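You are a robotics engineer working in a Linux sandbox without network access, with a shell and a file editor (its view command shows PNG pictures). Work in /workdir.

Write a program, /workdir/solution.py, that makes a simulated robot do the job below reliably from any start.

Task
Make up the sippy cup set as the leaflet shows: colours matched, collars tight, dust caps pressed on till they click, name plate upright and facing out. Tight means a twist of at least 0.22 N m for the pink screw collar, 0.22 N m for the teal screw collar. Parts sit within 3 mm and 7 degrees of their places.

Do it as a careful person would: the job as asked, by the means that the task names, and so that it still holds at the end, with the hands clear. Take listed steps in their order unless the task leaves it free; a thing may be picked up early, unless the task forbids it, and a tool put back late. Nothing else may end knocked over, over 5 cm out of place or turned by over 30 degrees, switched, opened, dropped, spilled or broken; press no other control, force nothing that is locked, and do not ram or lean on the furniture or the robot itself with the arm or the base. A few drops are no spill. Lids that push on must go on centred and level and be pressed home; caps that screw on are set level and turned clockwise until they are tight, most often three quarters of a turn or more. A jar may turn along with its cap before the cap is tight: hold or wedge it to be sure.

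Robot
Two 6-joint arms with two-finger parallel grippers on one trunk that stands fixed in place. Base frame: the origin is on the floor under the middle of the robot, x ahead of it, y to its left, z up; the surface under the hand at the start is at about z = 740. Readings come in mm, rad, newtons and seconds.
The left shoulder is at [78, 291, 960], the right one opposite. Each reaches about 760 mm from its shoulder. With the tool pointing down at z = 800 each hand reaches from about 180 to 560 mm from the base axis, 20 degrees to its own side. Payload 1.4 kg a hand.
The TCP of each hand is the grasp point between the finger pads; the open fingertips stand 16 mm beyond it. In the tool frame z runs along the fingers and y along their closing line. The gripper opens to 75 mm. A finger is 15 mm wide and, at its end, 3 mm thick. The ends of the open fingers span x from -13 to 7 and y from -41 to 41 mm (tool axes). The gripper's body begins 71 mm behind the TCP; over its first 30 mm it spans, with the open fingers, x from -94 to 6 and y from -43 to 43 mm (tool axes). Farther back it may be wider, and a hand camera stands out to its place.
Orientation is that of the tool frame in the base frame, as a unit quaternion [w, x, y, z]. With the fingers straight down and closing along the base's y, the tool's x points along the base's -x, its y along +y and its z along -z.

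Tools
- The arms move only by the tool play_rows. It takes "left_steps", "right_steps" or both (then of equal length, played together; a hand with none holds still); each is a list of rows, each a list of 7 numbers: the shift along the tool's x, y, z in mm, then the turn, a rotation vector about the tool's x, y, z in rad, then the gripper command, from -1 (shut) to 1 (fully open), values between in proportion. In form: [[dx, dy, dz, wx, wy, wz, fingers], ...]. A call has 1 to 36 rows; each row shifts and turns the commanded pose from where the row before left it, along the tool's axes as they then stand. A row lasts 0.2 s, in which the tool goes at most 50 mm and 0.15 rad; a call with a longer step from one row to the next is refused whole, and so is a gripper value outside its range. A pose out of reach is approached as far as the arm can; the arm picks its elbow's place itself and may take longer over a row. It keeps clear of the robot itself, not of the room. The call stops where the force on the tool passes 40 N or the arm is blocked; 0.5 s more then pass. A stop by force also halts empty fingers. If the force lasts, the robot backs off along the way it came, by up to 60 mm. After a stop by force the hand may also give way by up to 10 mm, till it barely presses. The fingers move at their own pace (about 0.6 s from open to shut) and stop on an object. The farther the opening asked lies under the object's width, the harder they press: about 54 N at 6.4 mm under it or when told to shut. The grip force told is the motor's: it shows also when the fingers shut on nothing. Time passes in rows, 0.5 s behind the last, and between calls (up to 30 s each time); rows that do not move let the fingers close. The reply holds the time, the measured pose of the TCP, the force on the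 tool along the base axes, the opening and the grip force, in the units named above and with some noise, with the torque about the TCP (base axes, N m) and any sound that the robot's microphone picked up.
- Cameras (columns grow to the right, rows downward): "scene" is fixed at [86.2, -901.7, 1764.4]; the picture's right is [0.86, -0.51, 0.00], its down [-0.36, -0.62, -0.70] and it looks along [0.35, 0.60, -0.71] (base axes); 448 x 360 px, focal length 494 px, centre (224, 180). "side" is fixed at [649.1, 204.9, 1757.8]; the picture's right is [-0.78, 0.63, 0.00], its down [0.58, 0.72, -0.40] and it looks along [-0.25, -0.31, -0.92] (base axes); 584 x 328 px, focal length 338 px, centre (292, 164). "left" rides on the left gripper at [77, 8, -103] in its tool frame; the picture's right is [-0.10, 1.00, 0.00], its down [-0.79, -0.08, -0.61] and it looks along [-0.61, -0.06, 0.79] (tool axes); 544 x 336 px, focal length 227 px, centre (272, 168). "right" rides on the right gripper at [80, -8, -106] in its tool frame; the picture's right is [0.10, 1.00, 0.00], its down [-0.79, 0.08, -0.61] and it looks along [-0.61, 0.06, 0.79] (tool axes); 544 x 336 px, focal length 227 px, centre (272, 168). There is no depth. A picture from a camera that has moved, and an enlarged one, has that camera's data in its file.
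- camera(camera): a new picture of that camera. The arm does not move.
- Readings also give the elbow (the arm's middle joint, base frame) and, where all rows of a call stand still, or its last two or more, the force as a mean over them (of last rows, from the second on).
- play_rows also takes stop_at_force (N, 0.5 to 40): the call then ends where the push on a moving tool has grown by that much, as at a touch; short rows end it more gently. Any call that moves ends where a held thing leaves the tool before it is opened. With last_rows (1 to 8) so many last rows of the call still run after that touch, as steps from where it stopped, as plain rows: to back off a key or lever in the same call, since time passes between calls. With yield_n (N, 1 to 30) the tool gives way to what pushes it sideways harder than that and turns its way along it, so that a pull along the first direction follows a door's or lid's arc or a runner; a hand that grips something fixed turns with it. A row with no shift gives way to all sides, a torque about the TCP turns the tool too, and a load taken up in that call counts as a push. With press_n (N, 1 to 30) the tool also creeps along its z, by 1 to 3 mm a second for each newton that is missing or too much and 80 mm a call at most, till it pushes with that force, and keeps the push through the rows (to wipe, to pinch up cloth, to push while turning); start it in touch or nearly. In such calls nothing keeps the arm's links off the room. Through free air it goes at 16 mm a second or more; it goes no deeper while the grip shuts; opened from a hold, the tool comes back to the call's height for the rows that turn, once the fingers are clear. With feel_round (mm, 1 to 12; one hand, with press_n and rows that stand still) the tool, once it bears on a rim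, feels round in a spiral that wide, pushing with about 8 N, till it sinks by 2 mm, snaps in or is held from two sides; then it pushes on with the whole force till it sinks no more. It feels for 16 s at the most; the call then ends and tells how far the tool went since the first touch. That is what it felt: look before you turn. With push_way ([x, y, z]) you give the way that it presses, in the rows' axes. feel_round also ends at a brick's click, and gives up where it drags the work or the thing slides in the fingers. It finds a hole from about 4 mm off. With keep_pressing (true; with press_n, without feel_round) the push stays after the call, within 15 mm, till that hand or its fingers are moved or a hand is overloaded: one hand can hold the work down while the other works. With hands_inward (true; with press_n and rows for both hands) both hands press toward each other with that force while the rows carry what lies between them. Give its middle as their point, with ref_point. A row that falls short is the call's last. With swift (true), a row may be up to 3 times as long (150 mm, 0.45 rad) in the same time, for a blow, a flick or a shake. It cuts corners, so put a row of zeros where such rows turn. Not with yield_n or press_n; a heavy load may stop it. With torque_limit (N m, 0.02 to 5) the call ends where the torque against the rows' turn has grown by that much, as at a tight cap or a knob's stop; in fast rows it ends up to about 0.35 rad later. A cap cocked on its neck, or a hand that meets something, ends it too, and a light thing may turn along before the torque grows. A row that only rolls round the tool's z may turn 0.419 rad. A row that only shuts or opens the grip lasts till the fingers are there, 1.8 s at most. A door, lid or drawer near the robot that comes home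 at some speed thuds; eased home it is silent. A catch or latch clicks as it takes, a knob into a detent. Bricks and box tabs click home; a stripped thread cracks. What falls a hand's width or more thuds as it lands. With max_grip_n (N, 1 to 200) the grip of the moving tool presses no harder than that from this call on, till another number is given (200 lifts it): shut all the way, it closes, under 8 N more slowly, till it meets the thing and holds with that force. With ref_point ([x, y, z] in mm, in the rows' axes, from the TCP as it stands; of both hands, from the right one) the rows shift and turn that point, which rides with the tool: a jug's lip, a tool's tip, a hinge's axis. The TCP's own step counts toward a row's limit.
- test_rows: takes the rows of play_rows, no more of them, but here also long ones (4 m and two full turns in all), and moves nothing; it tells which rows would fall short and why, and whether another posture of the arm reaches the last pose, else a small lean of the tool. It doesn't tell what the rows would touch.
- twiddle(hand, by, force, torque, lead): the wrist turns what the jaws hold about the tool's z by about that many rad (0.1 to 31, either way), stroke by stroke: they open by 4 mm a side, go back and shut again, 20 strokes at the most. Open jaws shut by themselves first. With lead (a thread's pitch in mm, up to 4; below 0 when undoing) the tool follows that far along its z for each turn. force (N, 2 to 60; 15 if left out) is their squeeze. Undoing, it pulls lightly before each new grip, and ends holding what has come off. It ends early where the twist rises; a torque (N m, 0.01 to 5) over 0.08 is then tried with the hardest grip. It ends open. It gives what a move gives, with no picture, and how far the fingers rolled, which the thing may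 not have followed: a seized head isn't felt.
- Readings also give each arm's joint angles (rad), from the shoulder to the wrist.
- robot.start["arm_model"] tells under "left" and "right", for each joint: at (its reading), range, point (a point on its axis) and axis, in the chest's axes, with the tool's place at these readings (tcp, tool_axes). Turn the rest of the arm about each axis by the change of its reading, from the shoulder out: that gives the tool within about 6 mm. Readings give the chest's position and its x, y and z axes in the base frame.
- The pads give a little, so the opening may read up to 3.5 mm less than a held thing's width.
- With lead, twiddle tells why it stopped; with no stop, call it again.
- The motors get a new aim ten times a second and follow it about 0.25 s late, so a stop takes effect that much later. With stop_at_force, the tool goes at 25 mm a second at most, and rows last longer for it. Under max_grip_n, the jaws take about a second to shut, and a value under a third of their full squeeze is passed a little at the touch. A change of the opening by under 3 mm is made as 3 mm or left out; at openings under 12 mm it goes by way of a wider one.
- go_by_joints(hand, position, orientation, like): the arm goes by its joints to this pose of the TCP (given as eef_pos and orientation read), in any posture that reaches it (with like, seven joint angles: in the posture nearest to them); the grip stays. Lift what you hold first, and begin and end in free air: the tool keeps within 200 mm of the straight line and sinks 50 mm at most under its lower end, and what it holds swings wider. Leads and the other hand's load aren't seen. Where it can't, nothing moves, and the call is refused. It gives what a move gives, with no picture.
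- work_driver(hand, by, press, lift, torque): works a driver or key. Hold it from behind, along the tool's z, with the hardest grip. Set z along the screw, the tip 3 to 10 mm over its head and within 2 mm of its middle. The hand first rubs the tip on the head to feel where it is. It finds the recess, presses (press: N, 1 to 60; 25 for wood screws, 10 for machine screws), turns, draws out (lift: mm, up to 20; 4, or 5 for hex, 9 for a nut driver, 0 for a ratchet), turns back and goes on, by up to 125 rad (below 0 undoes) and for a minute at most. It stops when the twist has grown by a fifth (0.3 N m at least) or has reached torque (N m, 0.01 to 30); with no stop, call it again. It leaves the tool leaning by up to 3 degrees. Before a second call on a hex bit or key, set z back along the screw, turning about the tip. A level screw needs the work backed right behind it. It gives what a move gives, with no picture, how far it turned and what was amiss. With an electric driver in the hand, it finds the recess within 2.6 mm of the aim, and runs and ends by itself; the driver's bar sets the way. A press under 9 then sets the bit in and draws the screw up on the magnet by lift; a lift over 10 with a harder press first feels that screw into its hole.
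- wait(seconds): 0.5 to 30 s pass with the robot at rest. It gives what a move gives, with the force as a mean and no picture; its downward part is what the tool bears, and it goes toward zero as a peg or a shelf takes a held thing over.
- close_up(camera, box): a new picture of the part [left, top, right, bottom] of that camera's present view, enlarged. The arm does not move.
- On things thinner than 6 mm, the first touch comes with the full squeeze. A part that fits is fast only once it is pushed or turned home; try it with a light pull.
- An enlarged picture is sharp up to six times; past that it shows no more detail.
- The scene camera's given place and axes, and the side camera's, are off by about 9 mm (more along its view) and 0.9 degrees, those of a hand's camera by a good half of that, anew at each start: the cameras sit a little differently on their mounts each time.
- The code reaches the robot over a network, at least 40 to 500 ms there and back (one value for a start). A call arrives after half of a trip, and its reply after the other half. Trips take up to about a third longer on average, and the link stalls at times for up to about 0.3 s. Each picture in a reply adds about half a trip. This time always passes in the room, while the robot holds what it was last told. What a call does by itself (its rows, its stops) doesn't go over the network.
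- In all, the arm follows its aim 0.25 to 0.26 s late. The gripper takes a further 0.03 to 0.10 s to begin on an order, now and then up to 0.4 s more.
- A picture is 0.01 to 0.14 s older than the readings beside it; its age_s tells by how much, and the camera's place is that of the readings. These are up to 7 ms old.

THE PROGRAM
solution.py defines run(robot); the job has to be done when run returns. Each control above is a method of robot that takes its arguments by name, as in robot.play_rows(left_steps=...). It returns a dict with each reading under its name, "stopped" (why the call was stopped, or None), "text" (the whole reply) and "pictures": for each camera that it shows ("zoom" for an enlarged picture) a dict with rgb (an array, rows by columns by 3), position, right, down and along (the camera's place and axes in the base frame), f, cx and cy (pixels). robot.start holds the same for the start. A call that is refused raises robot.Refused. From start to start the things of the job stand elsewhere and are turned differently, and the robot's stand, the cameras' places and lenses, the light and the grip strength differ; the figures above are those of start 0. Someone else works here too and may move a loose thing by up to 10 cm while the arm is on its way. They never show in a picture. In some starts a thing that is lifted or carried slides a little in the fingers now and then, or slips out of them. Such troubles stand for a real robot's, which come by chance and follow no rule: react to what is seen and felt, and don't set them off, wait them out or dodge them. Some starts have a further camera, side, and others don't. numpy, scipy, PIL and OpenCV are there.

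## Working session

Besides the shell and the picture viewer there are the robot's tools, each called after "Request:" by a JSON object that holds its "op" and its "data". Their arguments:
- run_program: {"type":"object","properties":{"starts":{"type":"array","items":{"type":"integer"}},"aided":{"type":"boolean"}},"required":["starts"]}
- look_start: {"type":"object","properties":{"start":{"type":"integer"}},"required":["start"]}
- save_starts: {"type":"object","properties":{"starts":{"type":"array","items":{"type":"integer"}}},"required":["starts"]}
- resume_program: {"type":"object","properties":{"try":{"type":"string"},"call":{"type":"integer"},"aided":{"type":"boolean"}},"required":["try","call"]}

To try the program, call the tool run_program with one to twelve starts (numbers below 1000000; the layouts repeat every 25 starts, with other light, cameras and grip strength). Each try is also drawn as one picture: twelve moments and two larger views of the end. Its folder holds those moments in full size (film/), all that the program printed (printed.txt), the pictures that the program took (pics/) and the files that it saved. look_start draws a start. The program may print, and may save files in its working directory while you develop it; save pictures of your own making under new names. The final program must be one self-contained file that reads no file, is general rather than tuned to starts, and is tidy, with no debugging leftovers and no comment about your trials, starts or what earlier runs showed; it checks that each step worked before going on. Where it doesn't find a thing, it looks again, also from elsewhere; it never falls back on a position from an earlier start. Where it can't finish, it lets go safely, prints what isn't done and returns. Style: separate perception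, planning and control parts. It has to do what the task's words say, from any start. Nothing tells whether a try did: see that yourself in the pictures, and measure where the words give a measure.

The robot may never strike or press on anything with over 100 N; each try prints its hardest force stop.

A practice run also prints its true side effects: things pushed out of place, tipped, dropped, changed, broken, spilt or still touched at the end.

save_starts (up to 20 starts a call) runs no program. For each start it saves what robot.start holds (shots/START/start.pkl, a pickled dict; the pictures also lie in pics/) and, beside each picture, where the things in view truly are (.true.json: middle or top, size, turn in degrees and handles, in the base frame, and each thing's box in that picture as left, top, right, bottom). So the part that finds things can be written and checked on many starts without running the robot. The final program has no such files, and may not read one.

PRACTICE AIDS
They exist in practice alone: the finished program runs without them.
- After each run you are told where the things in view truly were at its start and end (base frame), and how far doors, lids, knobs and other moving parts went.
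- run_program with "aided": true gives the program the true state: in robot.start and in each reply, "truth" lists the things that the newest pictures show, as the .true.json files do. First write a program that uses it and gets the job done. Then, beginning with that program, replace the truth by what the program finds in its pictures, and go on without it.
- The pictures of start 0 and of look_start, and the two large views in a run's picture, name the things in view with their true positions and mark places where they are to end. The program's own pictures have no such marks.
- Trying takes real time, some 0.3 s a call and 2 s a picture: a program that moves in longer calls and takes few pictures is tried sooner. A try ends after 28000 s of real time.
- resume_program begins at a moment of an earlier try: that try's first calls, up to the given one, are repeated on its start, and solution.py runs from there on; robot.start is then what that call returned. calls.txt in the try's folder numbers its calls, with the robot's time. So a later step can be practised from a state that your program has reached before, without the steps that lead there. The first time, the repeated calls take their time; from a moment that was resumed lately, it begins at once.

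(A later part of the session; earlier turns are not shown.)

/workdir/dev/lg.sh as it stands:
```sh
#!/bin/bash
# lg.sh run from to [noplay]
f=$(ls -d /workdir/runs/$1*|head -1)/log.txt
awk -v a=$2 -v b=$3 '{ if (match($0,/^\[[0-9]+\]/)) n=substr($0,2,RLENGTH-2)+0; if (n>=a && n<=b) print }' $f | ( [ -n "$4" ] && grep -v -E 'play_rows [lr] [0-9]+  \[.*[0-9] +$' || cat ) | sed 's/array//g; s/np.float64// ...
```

```bash
cd /workdir; W=190 dev/lg.sh 042_start240 955 1060 | cut -c1-190 | head -130
```

```text
[955] r 6 [437.4 -301 996 ] F [0.9 0.8 -2 ] M [0.0 -0.03 -0.02] gap 0.0 3.2 
[955] DONE cap_on pink clock 1416.0
[955] STEP square_rings all
[955] > inspect teal ring
[955] > travel 'right' [421.9 -459.8 898.1]
[956] r 11 [414 -456.1 906.5] F [-4 2 -0.6] M [0.02 -0.01 0.04] gap 0.0 2.9 
[957] r 2 [415.8 -457.1 907.8] F [0.4 -0.5 1.2] M [-0.04 0.01 -0.01] gap 75.0 0.1 
[959] look r dtool [-0.6 -0.2 0 ] | teal ring 0.43 [1 0.8 -0.3 -0.1 0.1 0.9] [450.5 -443.5 847.9] | stand 0.4 [0 -0.4 -0 ]
[959] > swivel 'teal ring' 122 28 0 0 -15
[959] > approach 'right' 'teal ring' 122 28 0 0 [449.6 -444.2 848.2] 0
[959] > travel 'right' [430.2 -465  906.8]
[960] r 7 [427.6 -465.5 913.6] F [-6.7 4.4 -1.5] M [0.05 -0.05 -0.04] gap 75.0 0.0 
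[961] r 2 [423.4 -464.3 910.9] F [4.8 -3.1 0.5] M [0.09 -0.01 0.0] gap 75.0 0.0 
[963] look r dtool [-0.4 -0.4 -0.1] | teal ring 0.44 [0.5 0.6 -0.1 -0 -0.4 -0.2] [451.2 -443.1 848.1] | stand 0.52 [0.7 0.5 0.3]
[964] r 4 [437.3 -450.1 882.7] F [1.1 -1.6 0.4] M [0.02 0.0 0.03] gap 75.0 0.1 
[965] r 2 [438.4 -449.7 880.3] F [-0.9 -0.4 0.8] M [0.02 -0.02 0.02] gap 75.0 0.0 
[967] look r dtool [-0.4 -0.6 0.3] | teal ring 0.47 [0.6 0.6 -0.1 0.1 -0.3 -0.1] [451.4 -443.2 848.1] | stand 0.51 [0.1 -0 0 ]
[968] r 3 [444 -443.6 867.8] F [-0.6 -0.3 1.8] M [0.02 0.0 0.05] gap 75.0 0.0 
[969] r 2 [442.7 -444.1 867.1] F [-4.1 2.1 -0.3] M [0.0 -0.02 -0.01] gap 75.0 0.1 
[970] r 3 {'max_grip_n': 10} [442.7 -444.5 866.3] F [-4.3 2.2 0.3] M [0.02 -0.05 0.0] gap 58.0 10.6 
[971] r 5 [443.2 -443.2 868.5] F [5.6 -4.3 0.3] M [0.05 0.07 0.04] gap 58.0 10.9 
[972] r 2 [441.4 -444 868.1] F [3.7 -2.6 0.4] M [-0.04 -0.01 0.04] gap 58.0 10.4 
[974] look r dtool [-0.6 -0.3 0.4] | teal ring 0.46 [-0.3 -0.4 0 -0.1 0.3 0.4] [450.9 -443.5 848.1] | stand 0.43 [0 0.1 -0.2]
[974] > withdraw right
[975] r 2 [441.3 -444.4 868.8] F [-3.7 2.6 -0.1] M [-0.01 -0.04 0.04] gap 75.0 0.0 
[976] r 5 [419.1 -460.1 911.6] F [0.2 2 -2.2] M [-0.04 -0.01 -0.05] gap 75.0 0.1 
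[977] r 2 [421.7 -458.6 915 ] F [-1.7 0.9 -1 ] M [-0.08 -0.01 -0.05] gap 75.0 0.2 
[977] > inspect pink ring
[977] > travel 'right' [429  -330.2 898.3]
[978] r 12 [423.3 -321.8 908.6] F [-0.1 0.3 1.9] M [0.01 0.02 0.03] gap 75.0 0.1 
[980] look r dtool [-0.1 0.3 -0 ] | pink ring 0.45 [0.6 -0.2 -0.1 -0 -0.3 -2.4] [451.8 -308.8 848.2] | stand 0.52 [-0.8 -0.9 -0.4]
[980] > swivel 'pink ring' 130 28 0 0 -6
[980] > approach 'right' 'pink ring' 130 28 0 0 [451.2 -308.6 848.3] 0
[980] > travel 'right' [431.2 -328.9 906.9]
[981] r 5 [430.8 -318 914 ] F [-5.2 1 -1.3] M [0.02 -0.06 0.01] gap 75.0 0.1 
[983] look r dtool [-0.3 -0.3 -0 ] | pink ring 0.45 [0.6 -0.2 -0.3 0.1 -0.3 0.3] [451.7 -308.5 848 ] | stand 0.52 [-0.2 0.4 -0.1]
[984] r 4 [442.3 -305.6 882.9] F [-0.6 -0.2 2.1] M [0.02 -0.01 0.0] gap 75.0 0.2 
[986] look r dtool [-0.1 -0.8 0.1] | pink ring 0.51 [0.9 0.1 -0.5 0.1 -0.4 0.1] [452 -308 847.8] | stand 0.51 [0.3 0.2 0.2]
[987] r 3 [446.8 -301.6 868.1] F [1.1 -0.7 2.7] M [0.05 0.05 0.01] gap 75.0 0.0 
[988] r 2 [446.5 -300.1 868.3] F [4.3 -1.7 -0.4] M [-0.01 -0.01 0.04] gap 75.0 0.0 
[989] r 2 [446.5 -300.5 868.9] F [0.1 -0.5 -2 ] M [0.01 -0.05 -0.01] gap 75.0 0.1 
[990] r 3 {'max_grip_n': 10} [446.1 -300 869 ] F [0.2 -0.2 0.9] M [0.05 -0.07 0.01] gap 57.0 12.0 
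[991] r 2 [445.2 -299.9 869.8] F [5.7 -1.1 -0.3] M [0.04 0.03 0.04] gap 57.0 12.2 
[992] r 2 [445 -299.7 869.6] F [3.8 -2.2 0.6] M [0.02 0.0 0.08] gap 57.0 12.7 
[993] r 2 [445 -299.7 869.6] F [3.4 -0.8 -0.7] M [0.07 0.06 0.03] gap 57.0 12.7 
[994] r 2 [444.2 -300.4 869.8] F [4.3 -1.6 -0.8] M [0.01 0.06 0.03] gap 57.0 12.5 
[995] r 2 [444.2 -300.4 869.8] F [4.3 -1.1 -0.4] M [0.03 0.04 0.05] gap 57.0 12.5 
[996] r 2 [444.4 -300.1 869.8] F [-1 -0.5 -1.5] M [0.04 -0.01 0.07] gap 57.0 12.6 
[997] r 2 [444.6 -300 869.8] F [-2.4 -0.2 -1.5] M [0.06 -0.02 0.09] gap 57.0 12.5 
[998] r 2 [445.3 -300.2 870.2] F [-5 0.5 -0.4] M [0.0 -0.04 0.07] gap 57.0 12.1 
[1000] look r dtool [0.2 -1 0.6] | pink ring 0.47 [0.1 0.7 0.6 -0.7 0.5 -2.6] [452 -307.6 848.4] | stand 0.46 [-0 -0.3 0 ]
[1000] > withdraw right
[1001] r 2 [446.2 -300.5 870.9] F [-2.5 -0.6 0.1] M [0.0 0.06 0.04] gap 75.0 0.2 
[1002] r 5 [431.7 -316.7 914.3] F [-1.8 0.8 -3.3] M [-0.01 -0.05 -0.06] gap 75.0 0.1 
[1003] r 2 [428.7 -315.8 916.2] F [4.1 -0.4 0.4] M [0.02 -0.04 -0.04] gap 75.0 0.2 
[1003] > inspect teal ring
[1003] > travel 'right' [422.7 -459.6 898 ]
[1004] r 15 [416.1 -456.1 910.5] F [-0.7 -0.3 1.7] M [0.07 -0.01 0.03] gap 75.0 0.0 
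[1006] look r dtool [0.4 0.7 0.4] | teal ring 0.43 [-0.3 0.4 0.4 -0.4 0.4 -0.6] [449 -443.9 848.4] | stand 0.44 [-0.7 -0.6 -0.3]
[1006] > swivel 'teal ring' 130 28 0 0 22
[1006] > approach 'right' 'teal ring' 130 28 0 0 [448.6 -445  848.1] 0
[1006] > travel 'right' [421.6 -453.7 906.8]
[1007] r 5 [416.5 -453.6 914.4] F [-2.7 1.8 -2 ] M [0.03 -0.04 0.06] gap 75.0 0.2 
[1009] look r dtool [-0.6 0.3 0.7] | teal ring 0.42 [-0.7 0.5 0.4 -0.2 -0.3 0.1] [448.7 -443.2 848.5] | stand 0.51 [0.6 1.2 0.2]
[1010] r 4 [433.1 -444.4 884.9] F [-0.3 -0.9 2.7] M [0.06 0.02 0.03] gap 75.0 0.0 
[1012] look r dtool [-0.4 -0.6 0.2] | teal ring 0.47 [-0.4 0.5 0.1 -0.2 -0.3 0.1] [449.1 -443.1 848.2] | stand 0.49 [0 0.1 0 ]
[1013] r 3 [440.4 -441.7 871 ] F [0 -0.2 2.7] M [0.01 0.05 0.02] gap 75.0 0.1 
[1014] r 3 {'max_grip_n': 10} [439.9 -441.9 870.6] F [-0.1 0.3 1.7] M [0.04 -0.02 0.01] gap 57.0 12.3 
[1015] r 4 [440.4 -446.7 867.5] F [-1.9 1.7 1 ] M [-0.01 0.03 -0.06] gap 57.0 13.0 
[1016] r 2 [440.4 -447 867.6] F [-3.9 3.6 0.4] M [-0.16 -0.01 -0.05] gap 57.0 12.3 
[1017] r 2 [440.6 -446.2 867.6] F [2.2 -2.2 2 ] M [-0.11 0.06 -0.07] gap 57.0 12.6 
[1018] r 2 [440.6 -446.3 867.9] F [2.7 -1.2 0 ] M [-0.12 0.02 -0.09] gap 57.0 12.5 
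[1019] r 2 [439.7 -446.6 867.9] F [-3.7 2.4 -0.8] M [-0.15 -0.07 -0.05] gap 57.0 12.2 
[1021] look r dtool [0.1 -0.1 -0.4] | teal ring 0.42 [1.2 0.2 0 0.5 0.8 -0 ] [451.5 -442.6 848.2] | stand 0.48 [0.7 0.2 0.4]
[1022] r 2 [439.9 -446.3 867.8] F [-3.2 2.9 -0.2] M [-0.09 -0.05 -0.04] gap 57.0 12.5 
[1024] look r dtool [0.1 -0 -0.1] | teal ring 0.43 [-0.2 0.2 -0.1 0 0.3 -0.1] [451.2 -442.3 848.2] | stand 0.49 [-0 0.1 -0.1]
[1024] > withdraw right
[1025] r 2 [439.2 -445.8 867.9] F [-3.6 2.5 -0.5] M [-0.1 -0.04 -0.09] gap 75.0 0.0 
[1026] r 5 [420.7 -458.5 910.3] F [-1.1 1.8 -2.7] M [-0.01 0.0 -0.05] gap 75.0 0.0 
[1027] r 2 [420.9 -461.5 913 ] F [4.4 -2 -0.6] M [0.04 0.05 -0.03] gap 75.0 0.1 
[1027] > inspect pink ring
[1027] > travel 'right' [429.8 -329.6 897.6]
[1028] r 16 [425.3 -319.3 905.6] F [-0.1 -0.2 2 ] M [0.02 0.07 -0.01] gap 75.0 0.0 
[1030] look r dtool [-0.3 0.7 0.4] | pink ring 0.48 [-0.5 0.2 0.5 -0.5 0.1 0.2] [452 -308 848.1] | stand 0.5 [-0.3 -1 -0.4]
[1030] > swivel 'pink ring' 130 28 0 0 21
[1030] > approach 'right' 'pink ring' 130 28 0 0 [451.6 -308.2 848.1] 0
[1030] > travel 'right' [424.7 -317.5 906.8]
[1031] r 7 [424.1 -307 918.3] F [-1 0.9 -1.2] M [0.02 -0.03 0.01] gap 75.0 0.0 
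[1033] look r dtool [-0.2 0.2 0.7] | pink ring 0.47 [0.4 0.3 0.3 0 -0.4 -0 ] [451.8 -307.7 848.4] | stand 0.56 [-0.1 0.2 0 ]
[1034] r 4 [439.2 -300.1 885.8] F [-2.2 -0.3 0.8] M [0.0 0.07 0.06] gap 75.0 0.2 
[1036] look r dtool [-0.2 -0.3 0.1] | pink ring 0.48 [0.5 0.3 0.2 0 -0.5 -0.3] [451.5 -307.8 848.4] | stand 0.47 [-0.1 -0.1 0.2]
[1037] r 3 [444.9 -298.4 872.4] F [0.2 -0.2 2.5] M [-0.03 0.1 0.0] gap 75.0 0.0 
[1038] r 2 [445.5 -298.3 870.7] F [2.8 -0.8 1 ] M [-0.07 0.06 0.01] gap 75.0 0.0 
[1039] r 2 [445.6 -296.5 870.8] F [2.8 -0.6 -0.1] M [-0.04 0.01 0.02] gap 75.0 0.1 
[1040] r 2 [446.7 -296.6 872.5] F [0.4 0.7 -0.3] M [-0.01 -0.05 0.0] gap 75.0 0.1 
[1041] r 2 [446.6 -296.3 872.8] F [1.8 -0.9 -1.6] M [-0.02 -0.02 -0.01] gap 75.0 0.1 
[1042] r 2 [446.3 -295.9 872.4] F [2.9 0 0.5] M [0.03 0.01 0.01] gap 75.0 0.0 
[1043] r 2 [446 -296.4 873 ] F [4.2 -1 -0.8] M [0.0 0.01 0.0] gap 75.0 0.0 
[1044] r 3 {'max_grip_n': 10} [444.3 -296.3 872.3] F [-1 0.2 -0.8] M [0.0 -0.08 0.0] gap 57.0 13.5 
[1045] r 4 [443.4 -300.6 871.4] F [-5.2 0.9 0.2] M [-0.09 -0.06 -0.07] gap 57.0 13.2 
[1046] r 2 [443.4 -300.7 871.5] F [-4.2 1.3 0.1] M [-0.05 -0.06 -0.02] gap 57.0 12.9 
[1047] r 2 [443.4 -299.1 871.2] F [-2.6 0.3 0.8] M [-0.03 -0.03 0.01] gap 57.0 13.2 
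[1048] r 2 [443.6 -300.2 870.4] F [-3.6 0.1 -0.7] M [-0.11 -0.07 -0.06] gap 57.0 13.2 
[1049] r 2 [443.6 -300 870.5] F [-1.5 0.6 0 ] M [-0.1 -0.11 -0.04] gap 57.0 13.4 
[1050] r 2 [443.6 -300 870.5] F [-1.3 0.2 -0.1] M [-0.08 -0.07 -0.03] gap 57.0 13.1 
[1051] r 2 [444 -300.1 870.6] F [-4 0.6 0.2] M [-0.06 -0.07 -0.06] gap 57.0 12.7 
[1053] look r dtool [0.7 0 -0.1] | pink ring 0.48 [0.3 0.4 -0.2 -0.2 -0.2 1.1] [451.4 -306.8 848.2] | stand 0.46 [-0.4 0.5 -0.1]
[1053] > withdraw right
[1054] r 2 [444.4 -299.6 870.4] F [-1.9 0.7 1 ] M [-0.06 0.06 -0.07] gap 75.0 0.1 
[1055] r 5 [429 -315.3 912.8] F [0.4 1.2 -2.9] M [-0.01 -0.01 -0.06] gap 75.0 0.0 
[1055] > inspect teal ring
[1055] > travel 'right' [422.3 -458.5 898.2]
[1056] r 15 [416.1 -454.9 908.5] F [1 -0.3 0.7] M [0.07 0.0 0.06] gap 75.0 0.1 
[1058] look r dtool [-0.3 0.1 -0.1] | teal ring 0.44 [0.3 0.1 -0.5 -0.3 -0.5 0.5] [449.6 -443.4 847.7] | stand 0.48 [-0.5 -0.7 -0.3]
[1058] > inspect pink ring
[1058] > travel 'right' [428.6 -330.4 898.3]
[1059] r 15 [421.7 -323 909.2] F [-1.1 -0.8 1.9] M [0.0 0.01 0.05] gap 75.0 0.0 
```

```bash
cd /workdir; cat src/72_hand.py src/50_grasps.py
```

```text
# ======================================================================
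# Control: a hand, moved by where it truly is.
# ======================================================================

class Mishap(Exception):
    """A step did not go as planned; the job takes stock and tries again."""


class Hand:
    """An arm with its gripper and its camera.

    A held thing has its pose in the tool frame. A seat is a pose in the frame of an anchor, the thing it is on.
    """

    def __init__(self, robot, side, scene):
        self.side, self.sign, self.scene = side, 1 if side == "left" else -1, scene
        self.arm = Arm(robot, side)
        self.eye = Eye(robot, self.arm, scene)
        self.planner = Planner(self.eye.calibration.true_linkage, scene)
        self.grasp = self.handling = self.held = self.source = None
        self.grip_gap, self.parked = 0.0, False

    @property
    def load(self):
        """The held thing as it lies in the room."""
        return self.held.at(self.eye.tool @ self.held.pose)

    def look(self, target=None, steps=(), spot=None):
        if not self.eye.look(target, self.held, steps, spot):
            raise Mishap(f"the {target.name} is not where it should be")

    def failure(self, tool, words):
        """A mishap that is blamed on a tool pose, so that the next try is made differently."""
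        self.planner.failures.append(tool)
        return Mishap(words)

    def check(self, stopped, goal=None):
        """Raises a mishap if a move that should have met nothing lost its load or stopped short of its goal."""
        if self.held and self.arm.gap < 0.6 * self.grip_gap:
            name, self.held = self.held.name, None
            raise Mishap(f"the {name} slipped out of the fingers")
        if stopped:
            raise self.failure(self.eye.tool if goal is None else goal, f"the {self.side} arm stopped short")

    # ---- moving

    def follow(self, tools, pace):
        self.check(self.arm.go([self.eye.reading_for(tool) for tool in tools], pace=pace), tools[-1])

    def glide(self, tool, within=1.0):
        """Goes straight to a pose and settles on it."""
        wanted = self.eye.reading_for(tool)
        for _ in range(7):
            miss = difference(wanted, self.arm.reading)
            if length(miss[:3] * [1, 1, 0.7]) < within and length(miss[3:]) < max(within, 0.8) * DEG:
                return
            self.check(self.arm.go([wanted], pace=14.0) or self.arm.is_bumping, tool)
        self.check(length(difference(wanted, self.arm.reading)[:3]) > within + 5, tool)

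    def rise(self, height):
        self.glide(shifted(self.eye.tool, UP * height), within=2.5)

    def travel(self, tool, within=2.0):
        """Goes to a pose through free air."""
        body = gripper_skin(round(self.arm.gap))
        body = np.vstack([body, self.held.skin[::3]]) if self.held else body
        for margin, pace in ((25, 40.0), (12, 20.0), (4, 10.0)):
            path = self.planner.path(self.eye.tool, tool, body, margin)
            if path is not None:
                self.eye.fix, self.parked = np.eye(4), False
                self.follow(path, pace)
                return self.glide(tool, within)
        raise self.failure(tool, f"the {self.side} arm has no free way")

    def park(self):
        if not self.parked:
            self.travel(self.eye.calibration.tool(pointing((230, self.sign * 430, 1000), self.sign * 0.5, 0)), 15)
            self.parked = True

    def open(self, gap=OPENING):
        self.held, jaws = None, 2 * gap / OPENING - 1
        if not np.isclose(jaws, self.arm.jaws):
            self.arm.jaws = jaws
            self.check(self.arm.play(rest=2))

    def reach(self, tool, gap, within):
        """Goes to a pose with empty fingers. They open no wider until they are there."""
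        self.open(min(gap, (self.arm.jaws + 1) / 2 * OPENING))
        self.travel(tool, within)
        self.open(gap)

    def inspect(self, thing, viewpoint, steps=()):
        self.reach(viewpoint, OPENING, within=6)
        self.look(thing, steps)

    # ---- taking

    def approach(self, thing, grasp):
        """Brings the fingers to a thing, making sure on the way of where it lies."""
        planned, self.handling = thing.pose @ grasp.tool, HANDLING[thing.kind]
        self.reach(backed(planned, self.handling.stand_off), grasp.opening, within=3)
        for distance in (14, 0):
            self.look(thing, () if thing.name in self.scene.riders or thing.kind == "plate" else PUSHED)
            if self.scene.stale:
                raise Mishap("something has been moved")
            miss = difference(thing.pose @ grasp.tool, planned)
            if length(miss[:3]) > 10 or length(miss[3:]) > 12 * DEG:
                raise Mishap(f"the {thing.name} lies differently")
            self.grasp = grasp
            self.glide(backed(thing.pose @ grasp.tool, distance), within=1.5 if distance else 1.0)

    def grip(self, thing, grasp, force):
        self.approach(thing, grasp)
        self.arm.jaws = -1.0
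        self.check(self.arm.play(rest=3, max_grip_n=force))
        self.grip_gap = self.arm.gap
        if not max(grasp.width - 5, 1) < self.grip_gap < grasp.width + 5:
            raise self.failure(self.eye.tool, f"the fingers missed the {thing.name}")

    def withdraw(self):
        """Opens the fingers and backs them away from what they were at."""
        grasp, self.grasp = self.grasp, None
        if grasp:
            self.open(grasp.opening)
            self.glide(backed(self.eye.tool, self.handling.stand_off), within=3)

    def take(self, thing, grasp):
        """Grips a thing and lifts it."""
        self.grip(thing, grasp, HANDLING[thing.kind].squeeze)
        held = inv(self.eye.tool) @ thing.pose
        held = shifted(held, [0, -apply(held @ grasp.tool, PAD_MIDDLE)[1], 0])
        self.held, self.source = thing.at(held), thing.pose
        self.scene.remove(thing)
        self.rise(self.handling.lift)
        self.look()

    # ---- setting down

    def best_hold(self, pose, spin=True):
        """The cost of setting the held thing down at a pose, and which of its like ways round is best for that."""
        kind = self.held.kind
        yaws = np.arange(0, 360, 360 if not spin or kind == "plate" else 5 if kind in ROUND else 180) * DEG
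        holds = [self.grasp.as_held(self.held.pose @ level_frame(0, 0, 0, yaw)) for yaw in yaws]
        thing = self.held.at(shifted(pose, UP * self.handling.drop))
        cost, hold = self.planner.best(thing, holds, self.handling.lift - self.handling.drop, slack=1.0)
        return cost, inv(hold.tool)

    def over(self, anchor, seat, height):
        """The tool pose that has the held thing at a height over a seat."""
        return shifted(anchor.pose @ seat, UP * height) @ inv(self.held.pose)

    def look_at_seat(self, anchor, seat):
        steps = () if anchor.name in self.scene.riders else PUSHED
        self.look(None if anchor.kind == "board" else anchor, steps, (anchor.pose @ seat)[:3, 3])

    def line_up(self, anchor, seat, height, within):
        """Brings the held thing to a height over its seat, by sight."""
        for _ in range(4):
            self.look_at_seat(anchor, seat)
            miss = difference(shifted(anchor.pose @ seat, UP * height), self.load.pose)
            askew = length(miss[3:5] if self.held.kind in ROUND else miss[3:])
            if length(miss[:2]) < within and abs(miss[2]) < 2 and askew < 1.5 * DEG:
                return
            if askew > 10 * DEG and np.isinf(self.best_hold(anchor.pose @ seat, spin=False)[0]):
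                raise Mishap(f"the {self.held.name} has swung round in the fingers")
            self.glide(self.over(anchor, seat, height), within=0.8 * within)

    def lower(self, anchor, seat, height, firmness=15.0):
        """Lowers the held thing over its seat in short steps, and wiggles it if it lags, until it is borne up."""
        wanted, sag = self.eye.reading_for(self.over(anchor, seat, height)), self.arm.sag
        fall, free = self.arm.reading[2, 3] - wanted[2, 3], self.arm.force[2]
        offsets = [UP * above for above in np.linspace(fall, 0, int(abs(fall) / 3.2) + 2)[1:]]
        for i, offset in enumerate(offsets + list(1.5 * compass(8)[::3])):
            if offset[:2].any() and self.arm.reading[2, 3] < wanted[2, 3] + 1.2:
                return
            self.check(self.arm.go([shifted(wanted, offset)], pace=2.5))
            free = free if i else max(free, self.arm.force[2])
            if self.arm.force[2] > free + firmness:
                break
        self.arm.sag = sag

    def drop_in(self, anchor, seat, drop, firmness):
        self.line_up(anchor, seat, self.handling.entry, 2.0 if anchor.kind == "board" else 0.8)
        self.lower(anchor, seat, drop, firmness)

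    def peck(self, anchor, seat, stops, corner):
        """Dips the plate's corner at its slot, each time by the same way less the last miss. Tells if it went in."""
        readings = [self.eye.reading_for(self.over(anchor, *stop)) for stop in stops]
        for _ in range(6):
            with self.arm.touching():
                self.check(self.arm.go(readings, pace=3.0))
            self.look_at_seat(anchor, seat)
            _, aside, height = apply(inv(anchor.pose @ seat) @ self.load.pose, corner)
            if height + 2 * abs(aside) < SLOT_DEPTH - 2:
                return True
            mend = -np.sign(aside) * max(0.8 * abs(aside), 0.6) * (anchor.pose @ seat)[:3, 1]
            readings = [shifted(reading, mend) for reading in readings]
        return False

    def slot_in(self, anchor, seat, drop, firmness):
        """Puts one lower corner of the plate into its slot, slides it to the slot's end and lowers the other one."""
        end = np.sign(apply(inv(self.held.pose), CAMERA_AT)[0])
        corner = [end * PLATE_SIZE[0] / 2, 0, 0]

        def cocked(degrees, inside):
            return seat @ shifted(turned(np.eye(4), [0, end * degrees * DEG, 0], corner), [-end * inside, 0, 0])

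        self.line_up(anchor, cocked(7, 4), self.handling.entry, 1.2)
        stops = (cocked(7, 4), 24), (cocked(7, 10), 24), (cocked(7, 4), 20), (cocked(7, 4), 7)
        if self.peck(anchor, seat, stops, corner):
            for degrees in (7, 1):
                with self.arm.touching():
                    self.follow([self.over(anchor, cocked(degrees, -5), 8)], 2.5)
            self.lower(anchor, cocked(0, -2), drop, firmness)

    def set_down(self, anchor, seat):
        """Carries the held thing to a seat and lets go of it there. Gives the thing as it then lies."""
        cost, self.held.pose = self.best_hold(anchor.pose @ seat)
        if np.isinf(cost):
            raise Mishap(f"the {self.held.name} cannot be set down as it is held")
        self.travel(self.over(anchor, seat, self.handling.lift))
        self.line_up(anchor, seat, self.handling.lift, 1.5)
        self.lower(anchor, seat, self.handling.entry)
        drop = RING_SLIDE if (self.held.kind, anchor.kind) == ("ring", "cup") else self.handling.drop
        for firmness in (7, 10, 13):
            (self.slot_in if self.held.kind == "plate" else self.drop_in)(anchor, seat, drop, firmness)
            self.look_at_seat(anchor, seat)
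            height = (self.load.pose - anchor.pose @ seat)[2, 3]
            if sits(self.load, shifted(anchor.pose @ seat, UP * np.clip(height, 0, drop))):
                thing = self.held.at(anchor.pose @ seat, spread(1.5, 3))
                thing = self.scene.put(seated(thing, thing.pose) if thing.kind == "plate" else thing)
                self.withdraw()
                return thing
            self.rise(max(self.handling.entry - height, 4))
        raise self.failure(self.eye.tool, f"the {self.held.name} will not go home")

    def abandon(self):
        """Lowers the held thing until it meets something, and lets go."""
        self.arm.play([shifted(self.arm.aim, UP * (TABLE_Z - self.load.skin[:, 2].min()))], 5.0, stop_at_force=8)
        self.withdraw()
# ======================================================================
# Planning: the ways to handle each kind of thing.
# ======================================================================

# How hard a kind is gripped (N) and from how far it is approached; how high it is lifted to come clear of its seat,
# how high over the seat it is lined up for the last time, and how high it is let go.
Handling = collections.namedtuple("Handling", "squeeze stand_off lift entry drop")
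HANDLING = {
    "cup": Handling(25, 90, 25, 17, 0.5),
    "ring": Handling(18, 50, 32, 27, 4.0),
    "spout": Handling(10, 55, 20, 9, 0.7),
    "collar": Handling(25, 50, 38, 11, 0.3),
    "cap": Handling(12, 60, 32, 9, 1.3),
    "plate": Handling(48, 50, 24, 17.5, 6.0),
}
# A ring that is round a cup's neck slides home, so it is let go before the fingers meet the cup's shoulder.
RING_SLIDE = 9.0


class Grasp:
    """A tool pose in a thing's frame, with the thing's width there and a cost.

    The pads meet the thing at a point that lies depth beyond the TCP. Grasps of one family differ only
    by a symmetry of the thing, so that it can be taken with one and set down with another.
    """

    def __init__(self, family, point, depth, width, yaw, tilt, skew=0, roll=0, cost=0.0):
        twist = frame(R=rot([skew * DEG, 0, 0]) @ rot(UP * roll * DEG))
        self.tool = pointing(point, yaw * DEG, tilt * DEG) @ twist @ frame((0, 0, -depth))
        self.family, self.width, self.square = (family, tilt, skew, roll), width, not skew and not roll
        self.cost = cost + (skew / 11) ** 2 + (max(abs(tilt - 15) - 10, 0) / 22) ** 2
        self.opening = min(width + 20, OPENING) if width else 0.0

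    def as_held(self, held):
        """This grasp for a thing that truly sits at held in the hand."""
        other = copy.copy(self)
        other.tool, other.cost = inv(held), 0.0
        return other


def contact(toe, depth, tilt):
    """Where the pads meet a thing's axis when the fingertips reach down to the height toe."""
    return UP * (toe + (16 - depth) * abs(np.cos(tilt * DEG)) + 7 * abs(np.sin(tilt * DEG)))


def round_grasps(toe, depth, width, tilts=range(-35, 92, 7), skews=(0, -10, 10, -20, 20)):
    return [Grasp(toe, contact(toe, depth, tilt), depth, width, yaw, tilt, skew)
            for yaw in range(0, 360, 15) for tilt in tilts for skew in skews]


def overturned(grasps, height):
    """The same grasps for a thing of this height that stands on its head."""
    for grasp in grasps:
        grasp.tool, grasp.family = frame(UP * height, rot([np.pi, 0, 0])) @ grasp.tool, (*grasp.family, "overturned")
    return grasps


def ring_grasps():
    """Across the rim, clear of the handles; by the rim's faces if it lies on its side; by a handle if upside down."""
    across = [Grasp(yaw % 180, contact(-3, 11, tilt), 11, 58, yaw, tilt, skew,
                    cost=(max(abs(yaw % 180 - 90) - 40, 0) / 20) ** 2 + max(tilt - 42, 0) / 5)
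              for yaw in (*range(34, 147, 8), *range(214, 327, 8))
              for tilt in range(-49, 57, 7) for skew in (0, -12, 12)]
    by_faces = [Grasp(yaw % 180, rot(UP * yaw * DEG) @ (-26, 0, 4), 10, 8, yaw, tilt, roll=roll)
                for yaw in (*range(45, 136, 15), *range(225, 316, 15)) for tilt in (80, 90) for roll in (-90, 90)]
    by_handle = [Grasp((yaw, x), rot(UP * half * DEG) @ (x, 0, 24), 10, 8, yaw + half, tilt)
                 for yaw in (30, 45, 60, 120, 135, 150) for half in (0, 180)
                 for tilt in range(-40, 41, 10) for x in (-HANDLE[3, 0], HANDLE[3, 0])]
    return across + by_faces + overturned(by_handle, 8)


def plate_grasps():
    """By its faces, near its upper edge."""
    return [Grasp((x, yaw), (x, 0, 38), 10, PLATE_SIZE[1], yaw, tilt, cost=(x / 20) ** 2)
            for x in range(-32, 33, 8) for yaw in (0, 180) for tilt in range(-10, 51, 5)]


GRASPS = {
    "cup": (round_grasps(52, 0, 58, range(-70, 77, 7), (0, -10, 10))
            + round_grasps(9, 5, 58, range(90, 141, 7), (0, -10, 10))),
    "ring": ring_grasps(),
    "spout": round_grasps(11.6, 10, 23),
    "collar": round_grasps(2.5, 11, 56) + overturned(round_grasps(5, 11, 56, range(-49, 57, 7), [0]), 21),
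    "cap": round_grasps(3, 8, 48) + overturned(round_grasps(10, 8, 48, range(-49, 57, 7), [0]), CAP_HEIGHT),
    "plate": plate_grasps(),
}
# Shut fingers, with the lowest corner of their tips just over the top of a cap. The wrist yields when they slant.
POKES = [Grasp(None, contact(CAP_HEIGHT + 4, 16, tilt) + rot(UP * yaw * DEG) @ (5, 0, 0), 16, 0, yaw, tilt,
               cost=(tilt / 20) ** 2)
         for yaw in range(0, 360, 15) for tilt in range(7, 50, 7)]
```

```bash
cd /workdir; cat src/52_planner.py; cat src/48_scene.py; grep -n "def heading\|def wrap\|def turned" -A6 src/10_geometry.py
```

```text
# ======================================================================
# Planning: where a hand can go, and how a part gets to its place.
# ======================================================================

def backed(tool, distance):
    return tool @ frame((0, 0, -distance))


def carried(poses, points):
    """Points of a frame at each of many poses."""
    return points @ poses[:, :3, :3].transpose(0, 2, 1) + poses[:, None, :3, 3]


class Planner:
    """Plans for one arm among the things of the scene. A cost is infinite for what cannot be done."""

    def __init__(self, linkage, scene):
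        self.linkage, self.scene = linkage, scene
        self.corners, self.failures = np.vstack([BODY.skin(200), CAMERA.skin(200)]), []

    def strain(self, tools, slack=0.0):
        """The cost of reaching each of these poses; it is higher near those at which something has failed."""
        q = self.linkage.inverse(tools)
        room = self.linkage.room(q)
        cost = 2.5 * ramp(room, 0.45, 0.07) ** 2 + 0.15 * q[:, 5] ** 2 + 0.5 * q[:, 4] ** 2
        for failure in self.failures:
            apart = np.linalg.norm(carried(tools, self.corners) - apply(failure, self.corners), axis=-1).max(1)
            cost += 5 * ramp(apart, 130, 30)
        return np.where((room > 0.08 - 0.07 * slack) & (self.trunk_gaps(tools) > 18 - 10 * slack), cost, np.inf)

    def trunk_gaps(self, tools):
        """How far the hand stays from the robot's trunk, both in truth and as its motors read."""
        readings = self.linkage.base_offset @ tools @ self.linkage.tool_offset
        return np.min([TRUNK.distance(carried(poses, self.corners)).min(1) for poses in (tools, readings)], axis=0)

    def tightness(self, tools, gap, things, slack=0.0):
        """The cost of having the gripper at each of these poses among things. Its bulky end needs more room."""
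        skin = gripper_skin(gap)
        P = carried(tools, skin)
        low = clearance(P, [t for t in things if t.kind == "board"], enough=15).min(1)
        near = clearance(P, [t for t in things if t.kind != "board"], table=False, enough=22)
        crowding = np.maximum(14 + 7 * ramp(skin[:, 2], 0, -60) - near, 0).max(1) / 12
        back = self.scene.clutter.distance(P).min(1)
        cost = 3 * crowding ** 2 + ramp(low, 4, 1) + 20 * ramp(back, 14, -16) ** 2
        return np.where((low > 1.0 - 2 * slack) & (near.min(1) > 2.0 - 2.5 * slack), cost, np.inf)

    def murk(self, tools, thing):
        """The cost of other things standing between the hand's camera and a thing."""
        P = thing.middle + (carried(tools, CAMERA_AT[None]) - thing.middle) * np.linspace(0.2, 1, 12)[:, None]
        others = [t for t in self.scene.others(thing) if length((t.middle - thing.middle)[:2]) > 20]
        gaps = np.minimum(clearance(P, others, table=False), self.scene.clutter.distance(P) + 10)
        return 3 * ramp(gaps.min(1), 12, -12)

    def costs(self, thing, grasps, lift, slack=0.0):
        """The cost of each grasp of a thing as it lies, with the approach and a lift."""
        tools, stand_off = thing.pose @ np.array([g.tool for g in grasps]), HANDLING[thing.kind].stand_off
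        stops = tools, frame(UP * lift) @ tools, backed(tools, stand_off)
        costs = np.array([g.cost for g in grasps]) + np.max([self.strain(T, slack) for T in stops], axis=0)
        others, openings = self.scene.others(thing), np.array([g.opening for g in grasps])
        for opening, (share, weight) in itertools.product(set(openings), ((0, 1.0), (0.4, 0.3), (1, 0.3))):
            rows = np.flatnonzero(np.isfinite(costs) & (openings == opening))
            if len(rows):
                at = backed(tools[rows], share * stand_off)
                costs[rows] += weight * (self.tightness(at, opening, others, slack) + self.murk(at, thing))
                own = clearance(carried(at, gripper_skin(opening)), [thing], table=False, enough=5).min(1)
                costs[rows[own < 2.5 - 5 * slack]] = np.inf
        return costs

    def best(self, thing, grasps, lift=0.0, slack=0.0):
        costs = self.costs(thing, grasps, lift, slack)
        return costs.min(), grasps[costs.argmin()]

    def options(self, thing):
        """For each family, the best grasp of a thing as it lies: {family: (cost, grasp)}."""
        grasps, best = GRASPS[thing.kind], {}
        costs = self.costs(thing, grasps, HANDLING[thing.kind].lift)
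        for i in np.argsort(costs)[:np.isfinite(costs).sum()]:
            best.setdefault(grasps[i].family, (costs[i], grasps[i]))
        return best

    def turn(self, thing, angle):
        """How best to turn a thing about its own axis by up to an angle: the cost, the grasp and how far it gets."""
        grasps = np.array([g for g in GRASPS[thing.kind] if g.square])
        worst, choices = np.zeros(len(grasps)), [(np.inf, (None, 0.0))]
        for share in np.linspace(0, 1, int(abs(angle) / (10 * DEG)) + 2):
            rows = np.isfinite(worst)
            if rows.any():
                costs = self.costs(thing.at(thing.pose @ level_frame(0, 0, 0, share * angle)), grasps[rows], 0.0)
                worst[rows] = np.maximum(worst[rows], costs)
                choices += [(worst.min() + 12 * (1 - share), (grasps[worst.argmin()], share * angle))] * int(share > 0)
        return min(choices, key=lambda choice: choice[0])

    def viewpoint(self, thing, axis=None):
        """A tool pose from which the hand's camera sees a thing well, if need be along an axis; with its cost."""
        ways = list(itertools.product(range(-120, 121, 15), range(-15, 46, 15), (70, 100, 130)))
        tools = np.array([pointing(thing.middle, yaw * DEG, tilt * DEG) @ frame((-25, 0, -distance))
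                          for yaw, tilt, distance in ways])
        costs = self.strain(tools) + self.murk(tools, thing) + np.array(ways)[:, 2] / 60
        costs += 3 * self.tightness(frame(-10 * UP) @ tools, OPENING, self.scene.others())
        if axis is not None:
            costs += 5 * (1 - np.abs(unit(carried(tools, CAMERA_AT[None])[:, 0] - thing.middle) @ axis))
        return costs.min(), tools[costs.argmin()]

    def gaps(self, postures, body):
        """The least clearance of the hand's body and of the forearm in each posture."""
        tools = self.linkage.forward(postures)
        hand, things = carried(tools, body), self.scene.others()
        forearm = carried(self.linkage.links(postures)[2], np.linspace(*self.linkage.points[2:4], 4))
        gaps = np.minimum(clearance(hand, things).min(1), clearance(forearm, things, enough=100).min(1) - 55)
        return np.min([gaps, self.scene.clutter.distance(hand).min(1), self.trunk_gaps(tools)], axis=0)

    def line(self, a, b):
        """Postures from a to b, some 12 mm apart."""
        ends = self.linkage.forward(np.array([a, b]))
        n = int(max(np.abs(b - a).max() / 0.05, length(difference(*ends)[:3]) / 12)) + 2
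        return np.linspace(a, b, n)

    def path(self, start, goal, body, margin):
        """Tool poses from start to goal that have this margin of air around them, away from their ends; or None."""
        ends = self.linkage.inverse(np.array([start, goal]))
        tight = self.gaps(ends, body)

        def free(a, b):
            postures = self.line(a, b)
            places = self.linkage.forward(postures)[:, None, :3, 3]
            away = np.linalg.norm(places - [start[:3, 3], goal[:3, 3]], axis=-1)
            return np.all(self.gaps(postures, body) > np.minimum((tight - 1.5 + away * margin / 150).min(1), margin))

        def ways_out(tool, q):
            inward = unit((self.linkage.base - tool[:3, 3]) * [1, 1, 0])
            shifts = [UP * up + inward * back + np.cross(UP, inward) * side
                      for up in (10, 40, 80, 130, 190) for back in (-25, 0, 40, 90, 150) for side in (0, -60, 60)]
            shifts += [-distance * tool[:3, 2] for distance in (30, 80)]
            postures = self.linkage.inverse(np.array([shifted(tool, s) for s in sorted(shifts, key=length)]))
            postures[:, 3] = np.minimum(postures[:, 3], self.linkage.high[3] - 0.12)
            return [q, *postures[self.linkage.room(postures) > 0.08]]

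        outs, ins = ways_out(start, ends[0]), ways_out(goal, ends[1])
        leads_out = functools.cache(lambda i: i == 0 or free(ends[0], outs[i]))
        leads_in = functools.cache(lambda j: j == 0 or free(ins[j], ends[1]))
        for i, j in sorted(itertools.product(range(len(outs)), range(len(ins))), key=lambda p: p[0] ** 2 + p[1] ** 2):
            if leads_out(i) and leads_in(j) and free(outs[i], ins[j]):
                corners = [ends[0], *[outs[i]] * (i > 0), *[ins[j]] * (j > 0), ends[1]]
                lines = [self.line(a, b)[:0:-2][::-1] for a, b in zip(corners, corners[1:])]
                return self.linkage.forward(np.vstack(lines))
        return None


# At what tilt a ring rests on its side, and from what tilt it still topples into that rest.
RING_LYING, RING_TOPPLING = 62 * DEG, 95 * DEG
UPSIDE_DOWN = 140 * DEG
MOVE_COST = 4.0
# One hand takes a thing with a grasp and sets it down at a pose, which is its goal or a way station.
Move = collections.namedtuple("Move", "side grasp pose final")


def free_spots(thing, scene, most=7):
    """Places on the board, in reach of both arms, where a thing can stand with room around it."""
    board, others = scene.things["board"], [t for t in scene.others(thing) if t.kind != "board"]
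    P = np.array(list(itertools.product(np.arange(-330, 331, 10.0), np.arange(-70, 71, 10.0), [20.0])))
    P = apply(board.pose, P)
    room = np.min([clearance(P + UP * z, others, False, 100) for z in (0, 30)], axis=0) - thing.shape.radius
    room = np.minimum(room, np.linalg.norm(P - apply(board.pose, HOLDER_AT), axis=1) - 55 - thing.shape.radius)
    merit = np.minimum(room, 35) - np.hypot(P[:, 0] - 400, P[:, 1]) / 8
    merit[room < (-20 if thing.shape.radius > 50 else 6)] = -np.inf
    spots = []
    while len(spots) < most and np.isfinite(merit.max()):
        spots.append(P[merit.argmax()] - 20 * UP)
        merit[np.linalg.norm(P - P[merit.argmax()], axis=1) < 45] = -np.inf
    return spots


def resting(thing, spot, tilt, yaw):
    """The pose of a thing that lies over a spot with this tilt about its own x."""
    R = rot(UP * yaw) @ rot([tilt, 0, 0])
    return frame(np.r_[(spot - R @ thing.shape.middle)[:2], spot[2] - (thing.shape.skin @ R[2]).min()], R)


def way_stations(thing, scene):
    """Poses in which a thing may be set down on its way. One that has fallen over may be laid on its side."""
    spots, yaws = free_spots(thing, scene), np.radians(np.arange(0, 360, 20))
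    if thing.kind == "ring":
        blocks = [t for t in scene.others(thing) if t.kind == "block"]
        poses = [level_frame(*(b.pose[:3, 3] + UP * RING_ON_BLOCK), yaw) for b in blocks for yaw in yaws[:9]]
    elif thing.kind == "plate":
        poses = holder_seats(scene)
    else:
        poses = [frame(spot) for spot in spots]
    if lean(thing.pose) > 40 * DEG and thing.kind not in ("spout", "plate"):
        tilt = np.pi / 2 if thing.kind != "ring" else RING_LYING if lean(thing.pose) < UPSIDE_DOWN else RING_TOPPLING
        poses += [resting(thing, spot, tilt, yaw) for spot in spots[:3] for yaw in yaws]

    def in_the_way(other, pose):
        under = other.kind == "board" or other is support(pose, scene)
        return not under and other.distance(thing.at(pose).skin).min() < 8

    return [pose for pose in poses if not any(in_the_way(other, pose) for other in scene.others(thing))]


def support(pose, scene):
    """The block under a pose, or else the board."""
    blocks = [t for t in scene.others() if t.kind == "block" and length((t.pose - pose)[:2, 3]) < 5]
    return blocks[0] if blocks else scene.things["board"]


def plan_move(thing, goal, scene, planners):
    """The first move of the cheapest chain that brings a thing to its goal, or None.

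    A thing that is upside down is just laid on its side, as it may not stay the way that it is put.
    """
    poses = [thing.pose, goal, *way_stations(thing, scene)]
    rises = [0.0, HANDLING[thing.kind].drop] + [0.0] * len(poses)
    options = functools.cache(lambda i, side: planners[side].options(thing.at(shifted(poses[i], UP * rises[i]))))

    def cheapest(i, ends):
        moves = [(cost + options(j, side)[family][0] + MOVE_COST * (j > 1), Move(side, grasp, poses[j], j == 1))
                 for j in ends for side in planners for family, (cost, grasp) in options(i, side).items()
                 if family in options(j, side)]
        return min(moves, key=lambda move: move[0], default=(np.inf, None))

    if lean(thing.pose) > UPSIDE_DOWN:
        return cheapest(0, range(2, len(poses)))[1]
    reached, done = {0: (0.0, None)}, set()
    while waiting := reached.keys() - done:
        i = min(waiting, key=lambda k: reached[k][0])
        cost, first = reached[i]
        if i == 1:
            return first
        done.add(i)
        for j in sorted(set(range(len(poses))) - done):
            if cost + MOVE_COST * (j > 1) < reached.get(1, [np.inf])[0]:
                step, move = cheapest(i, [j])
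                if cost + step < reached.get(j, [np.inf])[0]:
                    reached[j] = cost + step, first or move
    return None
# ======================================================================
# Perception: all that is known about the table.
# ======================================================================

COLOURS = ("teal", "pink")
# How much a part may differ from where its seat says it is, along and about its own axes.
PLAY = {"ring": spread((1, 1, 0.5), (0.5, 0.5, 4)), "collar": spread((1, 1, 1.5), (0.2, 0.2, 1)),
        "cap": spread(1, (2, 2, 1)), "plate": spread((0.5, 0.7, 0.2), (1.5, 0.2, 0.3))}
NO_PLAY = spread((1, 1, 0.2), (0.1, 0.1, 1))


def seated(thing, pose):
    """A thing on a seat, with the play that it has there."""
    axes = linalg.block_diag(pose[:3, :3], pose[:3, :3])
    return thing.at(pose, axes @ PLAY.get(thing.kind, NO_PLAY) @ axes.T)


def holder_seats(scene):
    return [scene.things["board"].pose @ level_frame(*HOLDER_AT, yaw) for yaw in (0, np.pi)]


def kit():
    """The things to find, the big ones first because they hide the others. A spout is named after its cup."""
    things = [Thing("stand", "stand", colour="wood")]
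    things += [Thing(f"block {n}", "block", colour="wood") for n in (1, 2)]
    for kind, shade in (("cup", "pale "), ("ring", ""), ("collar", ""), ("cap", "pale ")):
        things += [Thing(f"{colour} {kind}", kind, colour=shade + colour) for colour in COLOURS]
    things += [Thing(f"{colour} spout", "spout", colour="white") for colour in COLOURS]
    return things + [Thing("plate", "plate", colour="purple")]


class Scene:
    """The things whose place is known, by name. The parts that are in the set ride on the stand."""

    def __init__(self):
        self.things, self.riders, self.clutter = {}, {}, Clutter([])
        self.strayed, self.stale = set(), True

    def others(self, *things):
        names = [thing.name for thing in things]
        return [other for other in self.things.values() if other.name not in names]

    def put(self, thing):
        known = self.things.setdefault(thing.name, thing)
        known.pose, known.doubt = thing.pose, thing.doubt
        return known

    def remove(self, thing):
        self.things.pop(thing.name, None)
        self.riders.pop(thing.name, None)

    def mount(self, thing, pose):
        self.put(seated(thing, pose))
        self.riders[thing.name] = inv(self.things["stand"].pose) @ pose

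    def carry_riders(self):
        for name, seat in self.riders.items():
            self.things[name].pose = self.things["stand"].pose @ seat

    def stack(self, thing):
        """A thing, and the parts of the set that stand on it if it is the stand or a cup."""
        riders = [self.things[name] for name in self.riders if name != thing.name]
        if thing.kind == "cup" and thing.name in self.riders:
            return [thing] + [rider for rider in riders if rider.name.split()[0] == thing.name.split()[0]]
        return [thing] + riders * (thing.kind == "stand")

    def is_on_stand(self, thing):
        stand = self.things.get("stand", thing)
        return stand is not thing and np.all(2 * np.abs(apply(inv(stand.pose), thing.middle)[:2]) < STAND_SIZE[:2])

    def watch(self, view, target, load):
        """Notes that the scene is stale if a bystander has left its place, once for each of them."""
        for thing in self.others():
            loose = thing.kind not in ("board", "plate") and thing.name not in self.riders
            if loose and thing is not target and thing.name not in self.strayed:
                if has_strayed(thing, view, self.others() + load):
                    self.strayed.add(thing.name)
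                    self.stale = True

    def seat(self, thing):
        """The name of what a part goes on, and the part's pose in the frame of that."""
        colour = thing.name.split()[0]
        if thing.kind == "plate":
            return "stand", frame((0, SLOT_Y, SLOT_FLOOR))
        if thing.kind == "cup":
            return "stand", frame((*WELLS[colour], WELL_FLOOR))
        anchor, height = SEATS[thing.kind]
        return f"{colour} {anchor}", frame(UP * height)

    def searches(self, thing, views):
        """Ever wider searches for a thing. Each gives the score that is good enough for it, and its finds."""
        others = self.others(thing)

        def tried(guesses, reach, turn=2):
            seen = [(guess, best_views(views, guess.middle, others)) for guess in guesses]
            return [judge(guess, near, others, reach, turn) for guess, near in seen if near]

        anchor, seat = self.seat(thing) if thing.kind not in ("stand", "block") else (None, None)
        seats = [self.things[anchor].pose @ seat] if anchor in {"stand", *self.riders} & self.things.keys() else []
        if thing.kind == "plate":
            yield 1.2 * BELIEVABLE, tried([seated(thing, pose) for pose in holder_seats(self) + seats], 0)
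        poses = [self.things[thing.name].pose] if thing.name in self.things else []
        if thing.kind == "block":
            poses += [frame((*t.middle[:2], BOARD_Z)) for t in others if t.kind == "ring" and t.name not in self.riders]
        yield 1.5 * BELIEVABLE, tried(map(thing.at, poses), 2.5)
        yield BELIEVABLE, candidates(thing, views, others, hunches(thing, views, others, self.clutter))
        for on_seat in map(thing.at, seats):
            steps = askew(on_seat) + SPUN * (thing.kind == "ring")
            yield BELIEVABLE, tried([thing.at(on_seat.after(step)) for step in steps], 3, 5)

    def find(self, thing, views):
        """Looks for a thing in located pictures, and notes where it is or that it is missing."""
        best = BELIEVABLE, None
        for enough, finds in self.searches(thing, views):
            best = max([best, *finds], key=lambda find: find[0])
            if best[0] > enough:
                break
        if best[1]:
            self.put(best[1])
        elif not (thing.kind == "stand" and self.riders):
            self.remove(thing)

    def take_stock(self, views):
        """Finds all the loose things, and then once more those that were hidden by the others."""
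        for thing in kit():
            if thing.name not in self.riders:
                self.find(thing, views)
            self.carry_riders()
        for thing in self.missing():
            self.find(thing, views)
        self.stale = False

    def missing(self):
        return [thing for thing in kit() if thing.name not in self.things]
18:def wrap(angle, period=2 * np.pi):
19-    return (angle + period / 2) % period - period / 2
20-
21-
22-def rot(vector):
23-    return cv2.Rodrigues(np.array(vector, float))[0]
24-
--
67:def turned(T, vector, about=None):
68-    """T turned by a rotation vector of the outer frame, about a point (its own origin by default)."""
69-    about = T[:3, 3] if about is None else np.asarray(about, float)
70-    R = rot(vector)
71-    return frame(about + R @ (T[:3, 3] - about), R @ T[:3, :3])
72-
73-
--
89:def heading(T):
90-    return float(np.arctan2(T[1, 0], T[0, 0]))
91-
92-
93-def lean(T):
94-    return angle_between(T[:3, 2], UP)
95-
```

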